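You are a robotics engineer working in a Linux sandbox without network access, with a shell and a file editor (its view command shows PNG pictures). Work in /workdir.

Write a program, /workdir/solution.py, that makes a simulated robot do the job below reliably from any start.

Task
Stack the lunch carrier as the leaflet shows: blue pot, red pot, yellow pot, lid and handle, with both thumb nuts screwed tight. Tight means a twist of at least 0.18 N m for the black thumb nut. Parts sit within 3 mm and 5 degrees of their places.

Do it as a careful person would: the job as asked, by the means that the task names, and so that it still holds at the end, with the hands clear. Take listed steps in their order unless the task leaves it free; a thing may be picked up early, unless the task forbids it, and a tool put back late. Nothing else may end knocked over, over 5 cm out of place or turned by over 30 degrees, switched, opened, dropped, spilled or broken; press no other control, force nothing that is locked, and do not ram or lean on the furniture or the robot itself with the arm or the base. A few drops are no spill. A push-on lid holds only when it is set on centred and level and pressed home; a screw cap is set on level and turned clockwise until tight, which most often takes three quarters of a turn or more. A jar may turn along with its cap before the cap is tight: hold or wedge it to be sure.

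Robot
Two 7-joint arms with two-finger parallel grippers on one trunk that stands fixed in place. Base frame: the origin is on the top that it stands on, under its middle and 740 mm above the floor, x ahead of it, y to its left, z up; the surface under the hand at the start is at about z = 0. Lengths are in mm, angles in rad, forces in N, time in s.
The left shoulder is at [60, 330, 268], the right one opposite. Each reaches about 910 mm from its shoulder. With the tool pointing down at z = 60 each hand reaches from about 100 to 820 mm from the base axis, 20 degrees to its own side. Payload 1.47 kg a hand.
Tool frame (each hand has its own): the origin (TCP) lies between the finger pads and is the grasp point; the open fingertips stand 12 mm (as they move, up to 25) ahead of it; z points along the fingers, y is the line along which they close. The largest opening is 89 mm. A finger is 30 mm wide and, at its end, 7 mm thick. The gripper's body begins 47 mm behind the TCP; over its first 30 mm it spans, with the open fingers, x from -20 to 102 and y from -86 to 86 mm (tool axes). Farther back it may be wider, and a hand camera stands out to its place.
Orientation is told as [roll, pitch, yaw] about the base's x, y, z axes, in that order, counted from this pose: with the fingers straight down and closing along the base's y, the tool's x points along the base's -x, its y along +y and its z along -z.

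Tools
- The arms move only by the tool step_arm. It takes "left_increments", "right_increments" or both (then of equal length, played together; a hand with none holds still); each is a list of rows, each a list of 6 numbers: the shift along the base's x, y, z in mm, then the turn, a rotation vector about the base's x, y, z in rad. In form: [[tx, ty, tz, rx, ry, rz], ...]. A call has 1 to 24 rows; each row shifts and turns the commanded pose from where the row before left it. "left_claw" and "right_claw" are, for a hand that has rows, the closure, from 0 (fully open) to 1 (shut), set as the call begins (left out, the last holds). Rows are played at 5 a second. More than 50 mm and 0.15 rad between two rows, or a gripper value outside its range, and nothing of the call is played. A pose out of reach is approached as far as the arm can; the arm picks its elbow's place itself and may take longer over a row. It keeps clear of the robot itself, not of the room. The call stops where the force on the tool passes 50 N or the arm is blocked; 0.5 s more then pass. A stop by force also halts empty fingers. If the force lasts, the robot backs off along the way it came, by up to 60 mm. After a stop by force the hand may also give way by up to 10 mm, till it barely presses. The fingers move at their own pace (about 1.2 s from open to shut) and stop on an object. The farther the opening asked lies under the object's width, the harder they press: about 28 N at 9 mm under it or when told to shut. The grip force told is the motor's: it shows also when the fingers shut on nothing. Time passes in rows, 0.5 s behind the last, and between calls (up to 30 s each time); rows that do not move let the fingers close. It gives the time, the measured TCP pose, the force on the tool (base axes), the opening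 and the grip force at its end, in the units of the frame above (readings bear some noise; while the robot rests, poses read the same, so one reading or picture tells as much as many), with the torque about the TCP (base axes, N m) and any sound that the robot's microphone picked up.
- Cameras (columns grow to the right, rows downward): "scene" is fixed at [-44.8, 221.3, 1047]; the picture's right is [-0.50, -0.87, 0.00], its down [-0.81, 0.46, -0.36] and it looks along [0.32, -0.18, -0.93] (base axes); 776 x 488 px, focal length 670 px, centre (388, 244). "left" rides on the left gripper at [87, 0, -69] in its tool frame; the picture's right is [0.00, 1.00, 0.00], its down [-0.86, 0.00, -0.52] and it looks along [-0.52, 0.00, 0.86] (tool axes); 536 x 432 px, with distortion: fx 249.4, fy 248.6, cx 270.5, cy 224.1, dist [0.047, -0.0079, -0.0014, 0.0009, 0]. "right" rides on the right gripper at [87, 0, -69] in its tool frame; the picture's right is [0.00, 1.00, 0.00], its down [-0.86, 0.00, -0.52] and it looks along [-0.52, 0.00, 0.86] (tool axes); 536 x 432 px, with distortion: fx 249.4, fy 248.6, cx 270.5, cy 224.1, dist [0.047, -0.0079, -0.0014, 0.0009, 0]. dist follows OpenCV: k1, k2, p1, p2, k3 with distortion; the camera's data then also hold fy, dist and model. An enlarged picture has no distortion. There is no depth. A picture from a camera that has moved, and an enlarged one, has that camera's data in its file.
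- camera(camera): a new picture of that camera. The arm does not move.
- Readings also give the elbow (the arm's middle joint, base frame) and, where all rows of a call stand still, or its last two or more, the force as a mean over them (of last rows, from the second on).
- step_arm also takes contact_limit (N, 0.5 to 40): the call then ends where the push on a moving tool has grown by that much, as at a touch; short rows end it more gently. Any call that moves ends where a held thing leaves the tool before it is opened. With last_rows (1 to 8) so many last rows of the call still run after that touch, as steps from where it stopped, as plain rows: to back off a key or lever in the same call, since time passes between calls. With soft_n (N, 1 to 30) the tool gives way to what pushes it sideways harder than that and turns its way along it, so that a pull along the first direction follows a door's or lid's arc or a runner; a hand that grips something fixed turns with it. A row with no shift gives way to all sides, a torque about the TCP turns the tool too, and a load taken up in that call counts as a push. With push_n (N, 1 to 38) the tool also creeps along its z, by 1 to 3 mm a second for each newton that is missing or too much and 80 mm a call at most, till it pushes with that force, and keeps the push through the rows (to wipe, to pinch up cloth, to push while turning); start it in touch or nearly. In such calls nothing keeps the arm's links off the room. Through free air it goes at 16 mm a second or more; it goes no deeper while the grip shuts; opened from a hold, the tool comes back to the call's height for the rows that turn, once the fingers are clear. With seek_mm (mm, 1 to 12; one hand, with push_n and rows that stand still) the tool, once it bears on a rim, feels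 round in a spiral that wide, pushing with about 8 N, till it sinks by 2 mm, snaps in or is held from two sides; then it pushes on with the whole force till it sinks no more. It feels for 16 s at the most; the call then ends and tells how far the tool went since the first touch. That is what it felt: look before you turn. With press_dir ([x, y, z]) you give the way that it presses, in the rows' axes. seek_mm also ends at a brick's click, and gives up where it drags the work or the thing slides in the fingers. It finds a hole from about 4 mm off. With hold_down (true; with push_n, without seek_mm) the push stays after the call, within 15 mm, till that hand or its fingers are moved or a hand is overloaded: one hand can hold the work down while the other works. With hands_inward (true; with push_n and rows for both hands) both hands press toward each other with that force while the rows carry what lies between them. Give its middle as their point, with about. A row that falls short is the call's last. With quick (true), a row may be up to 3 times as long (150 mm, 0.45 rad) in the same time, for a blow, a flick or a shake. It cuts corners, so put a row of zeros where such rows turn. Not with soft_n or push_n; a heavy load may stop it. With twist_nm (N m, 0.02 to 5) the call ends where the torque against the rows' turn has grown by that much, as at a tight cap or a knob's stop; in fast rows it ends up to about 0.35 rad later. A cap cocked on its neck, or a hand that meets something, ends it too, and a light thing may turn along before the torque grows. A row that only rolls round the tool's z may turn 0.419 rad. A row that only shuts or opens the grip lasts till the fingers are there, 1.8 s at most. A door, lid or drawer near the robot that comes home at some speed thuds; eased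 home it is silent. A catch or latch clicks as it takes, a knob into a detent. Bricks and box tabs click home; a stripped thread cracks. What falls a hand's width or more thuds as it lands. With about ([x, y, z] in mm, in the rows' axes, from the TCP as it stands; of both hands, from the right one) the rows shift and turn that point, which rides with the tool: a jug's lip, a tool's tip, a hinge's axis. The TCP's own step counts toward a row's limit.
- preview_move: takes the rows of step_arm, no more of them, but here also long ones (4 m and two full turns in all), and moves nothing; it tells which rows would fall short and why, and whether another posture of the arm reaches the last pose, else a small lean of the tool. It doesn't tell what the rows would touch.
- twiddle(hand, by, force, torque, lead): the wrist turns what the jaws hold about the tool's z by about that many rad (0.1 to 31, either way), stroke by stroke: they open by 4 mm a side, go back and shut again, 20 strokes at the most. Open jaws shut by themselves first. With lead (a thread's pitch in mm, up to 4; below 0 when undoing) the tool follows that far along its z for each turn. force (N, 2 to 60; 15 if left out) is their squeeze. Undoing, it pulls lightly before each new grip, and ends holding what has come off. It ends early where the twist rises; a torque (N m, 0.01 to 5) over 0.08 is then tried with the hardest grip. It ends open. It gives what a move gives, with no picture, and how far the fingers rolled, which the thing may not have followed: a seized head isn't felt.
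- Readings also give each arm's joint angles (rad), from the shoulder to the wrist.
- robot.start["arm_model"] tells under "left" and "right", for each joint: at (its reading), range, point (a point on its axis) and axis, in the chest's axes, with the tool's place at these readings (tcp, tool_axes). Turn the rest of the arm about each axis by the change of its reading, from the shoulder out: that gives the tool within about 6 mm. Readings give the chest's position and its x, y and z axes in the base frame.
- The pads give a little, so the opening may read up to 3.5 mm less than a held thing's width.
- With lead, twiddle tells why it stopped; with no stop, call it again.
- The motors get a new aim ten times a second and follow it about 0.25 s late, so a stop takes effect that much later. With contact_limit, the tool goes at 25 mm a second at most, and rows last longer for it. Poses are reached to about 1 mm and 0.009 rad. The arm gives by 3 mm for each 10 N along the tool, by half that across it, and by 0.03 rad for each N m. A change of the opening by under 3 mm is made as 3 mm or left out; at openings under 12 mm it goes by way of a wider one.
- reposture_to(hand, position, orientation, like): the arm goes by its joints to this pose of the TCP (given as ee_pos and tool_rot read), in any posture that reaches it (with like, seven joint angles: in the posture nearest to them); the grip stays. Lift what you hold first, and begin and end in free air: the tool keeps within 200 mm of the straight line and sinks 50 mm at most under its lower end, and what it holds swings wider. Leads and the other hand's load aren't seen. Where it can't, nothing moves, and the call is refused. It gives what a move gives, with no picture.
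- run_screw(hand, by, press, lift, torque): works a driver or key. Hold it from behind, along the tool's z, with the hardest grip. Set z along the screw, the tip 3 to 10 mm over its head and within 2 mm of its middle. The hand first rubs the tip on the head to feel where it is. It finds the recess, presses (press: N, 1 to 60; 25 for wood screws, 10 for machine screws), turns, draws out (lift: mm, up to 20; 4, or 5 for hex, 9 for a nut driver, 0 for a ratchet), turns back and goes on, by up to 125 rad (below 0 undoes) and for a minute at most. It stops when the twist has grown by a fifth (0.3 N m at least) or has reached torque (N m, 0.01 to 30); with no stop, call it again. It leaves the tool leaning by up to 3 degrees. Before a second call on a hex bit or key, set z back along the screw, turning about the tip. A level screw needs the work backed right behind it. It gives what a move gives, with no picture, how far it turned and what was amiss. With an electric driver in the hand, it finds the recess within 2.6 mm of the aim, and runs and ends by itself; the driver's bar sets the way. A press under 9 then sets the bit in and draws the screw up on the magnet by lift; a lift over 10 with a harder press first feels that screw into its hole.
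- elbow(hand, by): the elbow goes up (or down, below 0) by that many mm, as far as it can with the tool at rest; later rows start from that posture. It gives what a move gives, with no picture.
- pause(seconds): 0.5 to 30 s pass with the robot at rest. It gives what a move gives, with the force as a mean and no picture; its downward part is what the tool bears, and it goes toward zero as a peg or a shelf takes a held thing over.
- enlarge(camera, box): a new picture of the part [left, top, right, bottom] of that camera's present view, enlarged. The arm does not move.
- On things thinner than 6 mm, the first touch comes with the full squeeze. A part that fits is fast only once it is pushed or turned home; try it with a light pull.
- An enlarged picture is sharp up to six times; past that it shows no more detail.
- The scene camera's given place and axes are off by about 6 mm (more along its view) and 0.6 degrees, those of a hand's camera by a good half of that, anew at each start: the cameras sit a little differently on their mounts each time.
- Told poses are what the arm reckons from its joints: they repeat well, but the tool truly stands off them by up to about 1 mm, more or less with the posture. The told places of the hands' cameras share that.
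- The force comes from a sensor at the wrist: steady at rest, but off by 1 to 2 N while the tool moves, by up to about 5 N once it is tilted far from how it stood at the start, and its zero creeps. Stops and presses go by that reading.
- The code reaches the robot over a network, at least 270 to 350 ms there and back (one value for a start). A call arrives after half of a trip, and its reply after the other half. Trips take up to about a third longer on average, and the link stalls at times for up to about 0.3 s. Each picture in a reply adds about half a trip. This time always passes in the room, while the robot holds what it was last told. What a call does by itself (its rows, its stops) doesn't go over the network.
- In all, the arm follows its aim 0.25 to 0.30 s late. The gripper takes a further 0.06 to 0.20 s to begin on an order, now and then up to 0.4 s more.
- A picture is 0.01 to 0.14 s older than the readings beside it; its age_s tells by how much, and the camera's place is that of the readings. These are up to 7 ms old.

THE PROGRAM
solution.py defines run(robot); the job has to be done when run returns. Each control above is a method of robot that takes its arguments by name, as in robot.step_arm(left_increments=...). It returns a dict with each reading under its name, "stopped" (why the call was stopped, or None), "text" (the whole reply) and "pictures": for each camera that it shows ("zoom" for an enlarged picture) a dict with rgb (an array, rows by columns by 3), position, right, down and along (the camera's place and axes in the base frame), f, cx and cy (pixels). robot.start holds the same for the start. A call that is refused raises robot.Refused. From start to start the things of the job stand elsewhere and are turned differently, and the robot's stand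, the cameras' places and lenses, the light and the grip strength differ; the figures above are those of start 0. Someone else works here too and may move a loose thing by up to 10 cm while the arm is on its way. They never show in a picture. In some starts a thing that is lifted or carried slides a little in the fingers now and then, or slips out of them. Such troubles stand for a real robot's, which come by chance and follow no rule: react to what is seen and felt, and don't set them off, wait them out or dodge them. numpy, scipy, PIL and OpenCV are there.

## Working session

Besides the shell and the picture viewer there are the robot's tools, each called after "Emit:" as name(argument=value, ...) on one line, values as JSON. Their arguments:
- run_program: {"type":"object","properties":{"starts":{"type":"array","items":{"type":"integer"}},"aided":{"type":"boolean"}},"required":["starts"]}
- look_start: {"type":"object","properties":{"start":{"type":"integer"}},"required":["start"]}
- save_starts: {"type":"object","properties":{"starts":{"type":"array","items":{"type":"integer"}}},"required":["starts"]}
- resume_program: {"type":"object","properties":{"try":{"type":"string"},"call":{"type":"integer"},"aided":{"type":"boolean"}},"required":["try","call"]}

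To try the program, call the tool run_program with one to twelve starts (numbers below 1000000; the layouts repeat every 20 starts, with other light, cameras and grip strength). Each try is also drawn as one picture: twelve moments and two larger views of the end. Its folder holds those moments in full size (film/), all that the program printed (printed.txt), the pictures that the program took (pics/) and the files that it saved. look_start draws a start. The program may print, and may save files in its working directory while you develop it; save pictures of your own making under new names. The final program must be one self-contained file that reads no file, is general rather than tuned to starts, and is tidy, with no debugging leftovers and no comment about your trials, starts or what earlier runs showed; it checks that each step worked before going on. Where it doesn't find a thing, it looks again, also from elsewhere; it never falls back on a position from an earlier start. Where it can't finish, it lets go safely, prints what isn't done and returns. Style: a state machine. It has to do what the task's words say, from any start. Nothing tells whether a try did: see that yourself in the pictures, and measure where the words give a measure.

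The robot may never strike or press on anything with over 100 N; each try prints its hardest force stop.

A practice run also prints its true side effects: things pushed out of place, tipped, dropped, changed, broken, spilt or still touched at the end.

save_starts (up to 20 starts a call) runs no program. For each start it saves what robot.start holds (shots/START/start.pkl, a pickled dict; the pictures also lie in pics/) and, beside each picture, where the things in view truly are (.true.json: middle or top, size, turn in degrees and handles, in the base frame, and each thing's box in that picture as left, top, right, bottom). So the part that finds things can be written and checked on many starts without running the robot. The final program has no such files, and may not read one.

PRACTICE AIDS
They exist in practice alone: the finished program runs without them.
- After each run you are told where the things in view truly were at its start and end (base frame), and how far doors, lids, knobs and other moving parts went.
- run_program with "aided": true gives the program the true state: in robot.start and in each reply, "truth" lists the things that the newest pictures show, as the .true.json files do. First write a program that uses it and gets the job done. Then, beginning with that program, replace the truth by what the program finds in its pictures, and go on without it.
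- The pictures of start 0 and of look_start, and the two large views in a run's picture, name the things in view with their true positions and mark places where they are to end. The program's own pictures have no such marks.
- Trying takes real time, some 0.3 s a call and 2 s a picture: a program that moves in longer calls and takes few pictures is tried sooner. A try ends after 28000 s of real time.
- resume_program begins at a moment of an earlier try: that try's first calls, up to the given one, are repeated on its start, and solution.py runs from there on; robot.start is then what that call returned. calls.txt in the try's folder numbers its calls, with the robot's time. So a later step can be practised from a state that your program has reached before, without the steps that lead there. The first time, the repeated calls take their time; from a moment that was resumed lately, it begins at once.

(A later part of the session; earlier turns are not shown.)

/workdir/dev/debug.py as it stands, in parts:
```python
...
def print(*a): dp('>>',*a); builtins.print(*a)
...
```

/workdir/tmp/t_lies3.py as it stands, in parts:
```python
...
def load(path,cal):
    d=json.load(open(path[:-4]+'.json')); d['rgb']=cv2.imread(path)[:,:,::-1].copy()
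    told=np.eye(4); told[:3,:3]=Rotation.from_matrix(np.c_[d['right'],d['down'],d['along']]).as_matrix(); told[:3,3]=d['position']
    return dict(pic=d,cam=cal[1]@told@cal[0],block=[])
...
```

View /workdir/runs/041_start134/film.png

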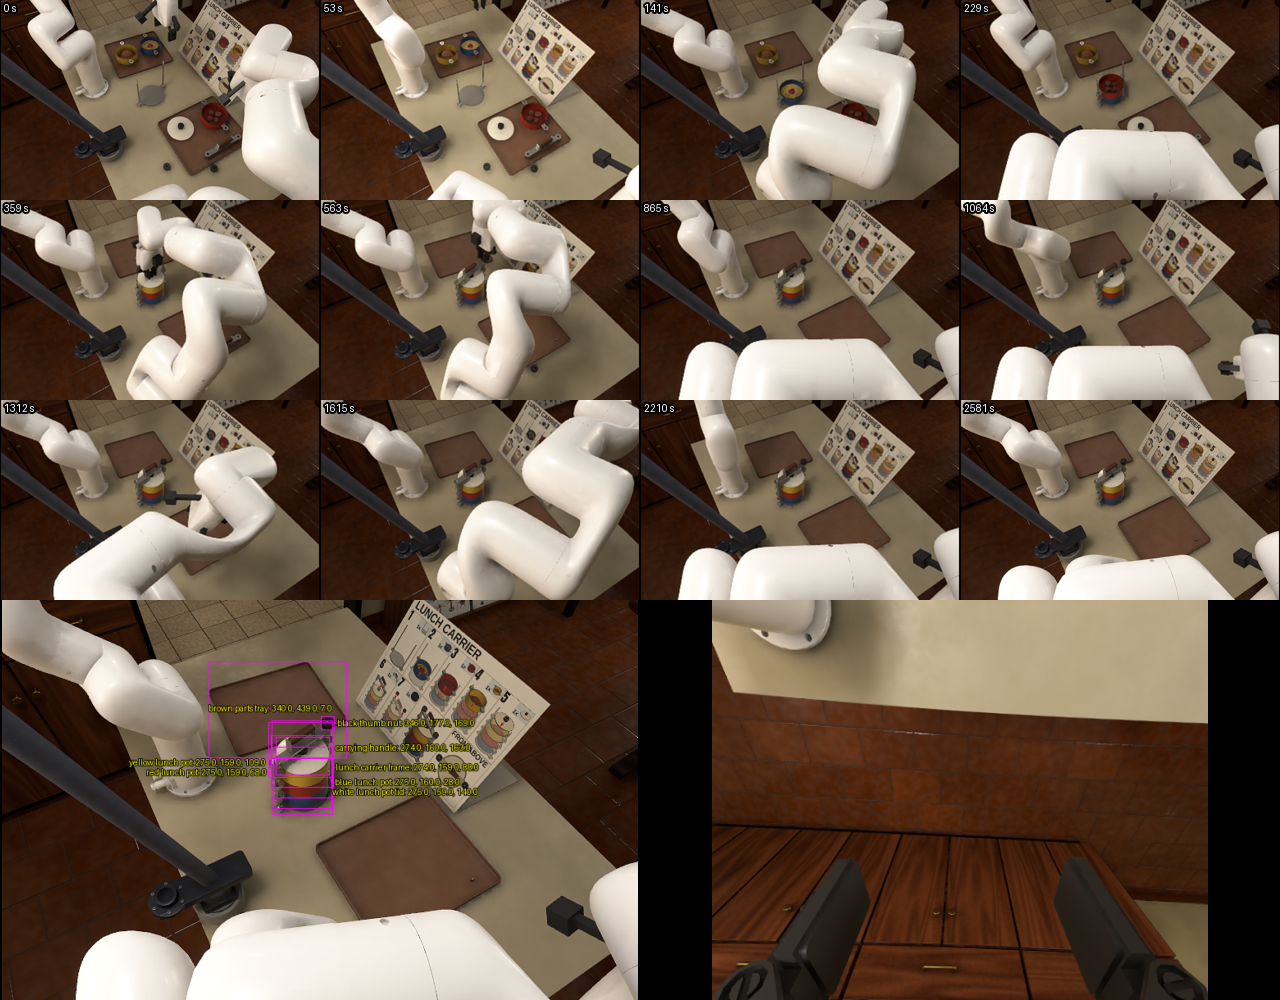

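```bash
cd /workdir; python - <<'EOF'
import json,glob
calls={int(l.split()[0]):l.split() for l in open('runs/041_start134/calls.txt')}
for f in sorted(glob.glob('runs/041_start134/pics/*zoom.json'), key=lambda p:int(p.split('/')[-1].split('_')[0])):
    n=int(f.split('/')[-1].split('_')[0]); d=json.load(open(f))
    if 300<n<440: print(n, calls.get(n,['',''])[1], [round(v) for v in d['position']], [round(v,2) for v in d['along']], round(d['f']))
EOF
```

```text
307 691.6 [397, 248, 269] [-0.31, -0.41, -0.86] 965
319 716.0 [398, 247, 267] [-0.32, -0.41, -0.86] 965
332 735.7 [398, 247, 266] [-0.32, -0.41, -0.86] 965
345 758.7 [399, 247, 266] [-0.31, -0.41, -0.86] 965
358 795.6 [399, 246, 264] [-0.32, -0.41, -0.86] 965
370 818.9 [398, 247, 263] [-0.32, -0.41, -0.86] 962
374 826.5 [432, 182, 262] [-0.51, -0.03, -0.86] 952
386 856.1 [428, 202, 353] [-0.5, -0.14, -0.85] 518
387 857.1 [428, 202, 353] [-0.5, -0.14, -0.85] 1504
389 862.5 [354, -138, 418] [0.2, -0.0, -0.98] 346
390 865.1 [354, -138, 418] [0.2, -0.0, -0.98] 1502
391 867.7 [354, -138, 418] [0.2, -0.0, -0.98] 1519
392 870.5 [354, -138, 418] [0.2, -0.0, -0.98] 1515
393 875.0 [354, -138, 418] [0.2, -0.0, -0.98] 1515
394 878.6 [354, -138, 418] [0.2, -0.0, -0.98] 1534
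395 879.0 [354, -138, 418] [0.2, -0.0, -0.98] 1523
400 888.7 [307, -181, 151] [0.05, -0.51, -0.86] 1253
405 900.8 [308, -181, 134] [0.05, -0.52, -0.86] 1090
411 918.0 [360, -123, 419] [0.15, -0.12, -0.98] 346
412 918.3 [360, -123, 419] [0.15, -0.12, -0.98] 1520
413 919.2 [360, -123, 419] [0.15, -0.12, -0.98] 1512
414 921.7 [360, -123, 419] [0.15, -0.12, -0.98] 1524
415 924.2 [360, -123, 419] [0.15, -0.12, -0.98] 1517
416 926.7 [360, -123, 419] [0.15, -0.12, -0.98] 1515
417 929.2 [360, -123, 419] [0.15, -0.12, -0.98] 1528
419 937.6 [169, -152, 419] [0.15, -0.13, -0.98] 346
420 937.9 [169, -152, 419] [0.15, -0.13, -0.98] 1520
421 938.9 [169, -152, 419] [0.15, -0.13, -0.98] 1519
423 942.5 [169, -152, 419] [0.15, -0.13, -0.98] 1513
424 945.2 [169, -152, 419] [0.15, -0.13, -0.98] 1541
425 947.9 [169, -152, 419] [0.15, -0.13, -0.98] 1517
426 950.5 [169, -152, 419] [0.15, -0.13, -0.98] 1504
429 957.1 [349, 135, 419] [0.15, 0.13, -0.98] 346
430 959.2 [349, 135, 419] [0.15, 0.13, -0.98] 1520
431 961.5 [349, 135, 419] [0.15, 0.13, -0.98] 1510
432 964.3 [349, 135, 419] [0.15, 0.13, -0.98] 1502
433 964.6 [349, 135, 419] [0.15, 0.13, -0.98] 1504
434 965.6 [349, 135, 419] [0.15, 0.13, -0.98] 1505
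435 968.2 [349, 135, 419] [0.15, 0.13, -0.98] 1497
437 973.8 [335, 410, 420] [0.11, 0.16, -0.98] 346
438 975.6 [335, 410, 420] [0.11, 0.16, -0.98] 1519
439 978.1 [335, 410, 420] [0.11, 0.16, -0.98] 1510
```

```bash
cd /workdir && python - <<'EOF'
from PIL import Image, ImageDraw
import glob
runs=sorted(glob.glob('runs/041_start*'))
W,H=480,300
out=Image.new('RGB',(W*4,H*3))
for i,r in enumerate(runs):
    im=Image.open(r+'/film.png').convert('RGB').crop((0,600,640,1000)).resize((W,H),Image.LANCZOS)
    ImageDraw.Draw(im).text((4,4),r.split('_')[1],fill=(255,255,255))
    out.paste(im,(i%4*W,i//4*H))
out.save('tmp/ends_041.png')
EOF
cmp solution.py runs/041_start112/solution.py && cmp solution.py runs/039_start100/solution.py && echo "solution.py is the file that was tried"; grep -n "#" solution.py | cut -c1-150; grep -n "print(" solution.py
```

```text
solution.py is the file that was tried
18:# ------------------------------------------------------------------------------------ poses
87:# ----------------------------------------------------------------------------------- shapes
307:# ----------------------------------------------------------------------------------- vision
559:# ------------------------------------------------------------------------------------- arms
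792:# ------------------------------------------------------------------------------------ parts
794:# pose: the tool's pose in the part's frame. opening: the fingers' on their way to it; with none, they
795:# press on the part to slide it. penalty: what it is worse than the best. release: the tool's pose, over
796:# a spot, at which it sets the part down tipped over.
798:# seat: its pose in the finished carrier. twist: what a nut has to bear, in N m.
814:    least_score: float  # what its edges must fit by
816:    width: float  # what the fingers read when they hold it
817:    leeway: float = 0.0  # how much less they read if they take it the narrow way
818:    top: float = 0.0  # the height of what they hold it by
819:    entry: float = 0.0  # the height at which a rod enters it
851:# A part that has dropped may lie another way up. The wrist tips it by about a quarter turn at a time.
865:# A nut that is tightened alone tips the stack, so the first is left snug till the second is tight.
941:# -------------------------------------------------------------------------------------- job
954:GIVE = 0.12  # mm for each N of side force
1003:    # Moving
1054:    # Looking
1179:    # Planning
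1243:    # States: fetching a part
1357:    # States: stacking it
1452:    # States: the nuts
1558:    # States: after a setback
993:                print(f"{self.part.name}: {trouble}")
1447:            print("The carrier is stacked and both nuts are tight.")
1584:        print("Not done:", ", ".join(part.task for part in PARTS[len(self.stacked):]))
```

View /workdir/tmp/ends_041.png

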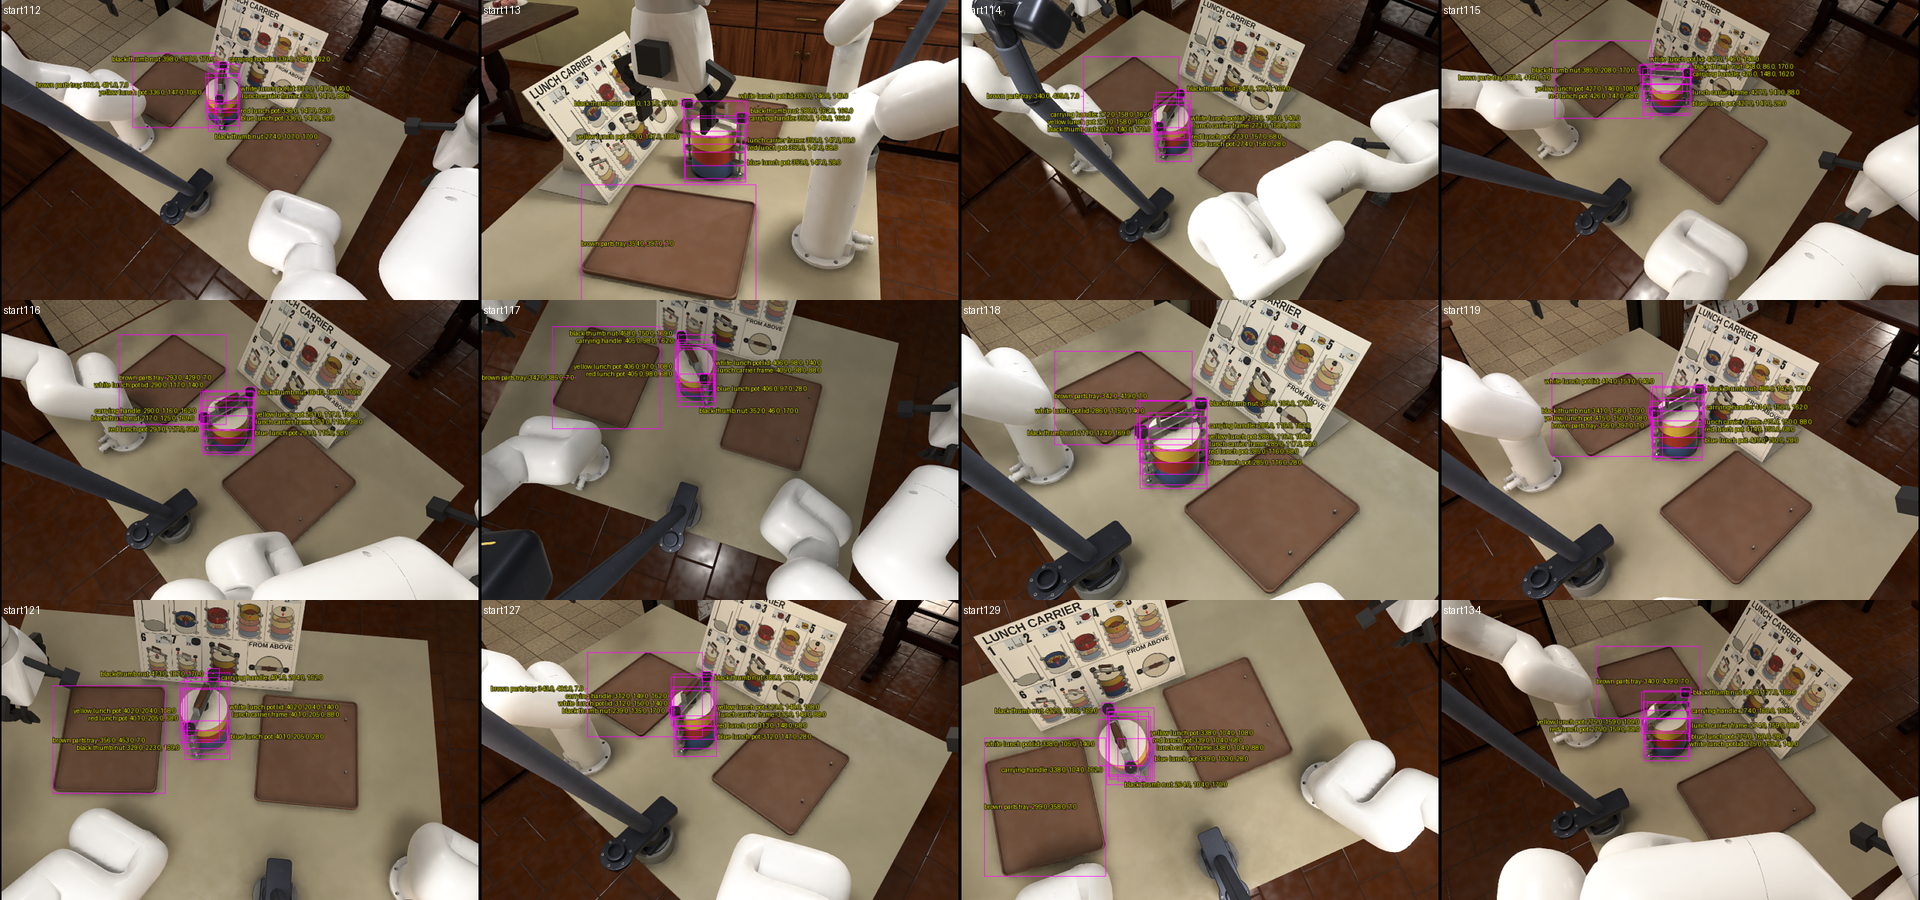

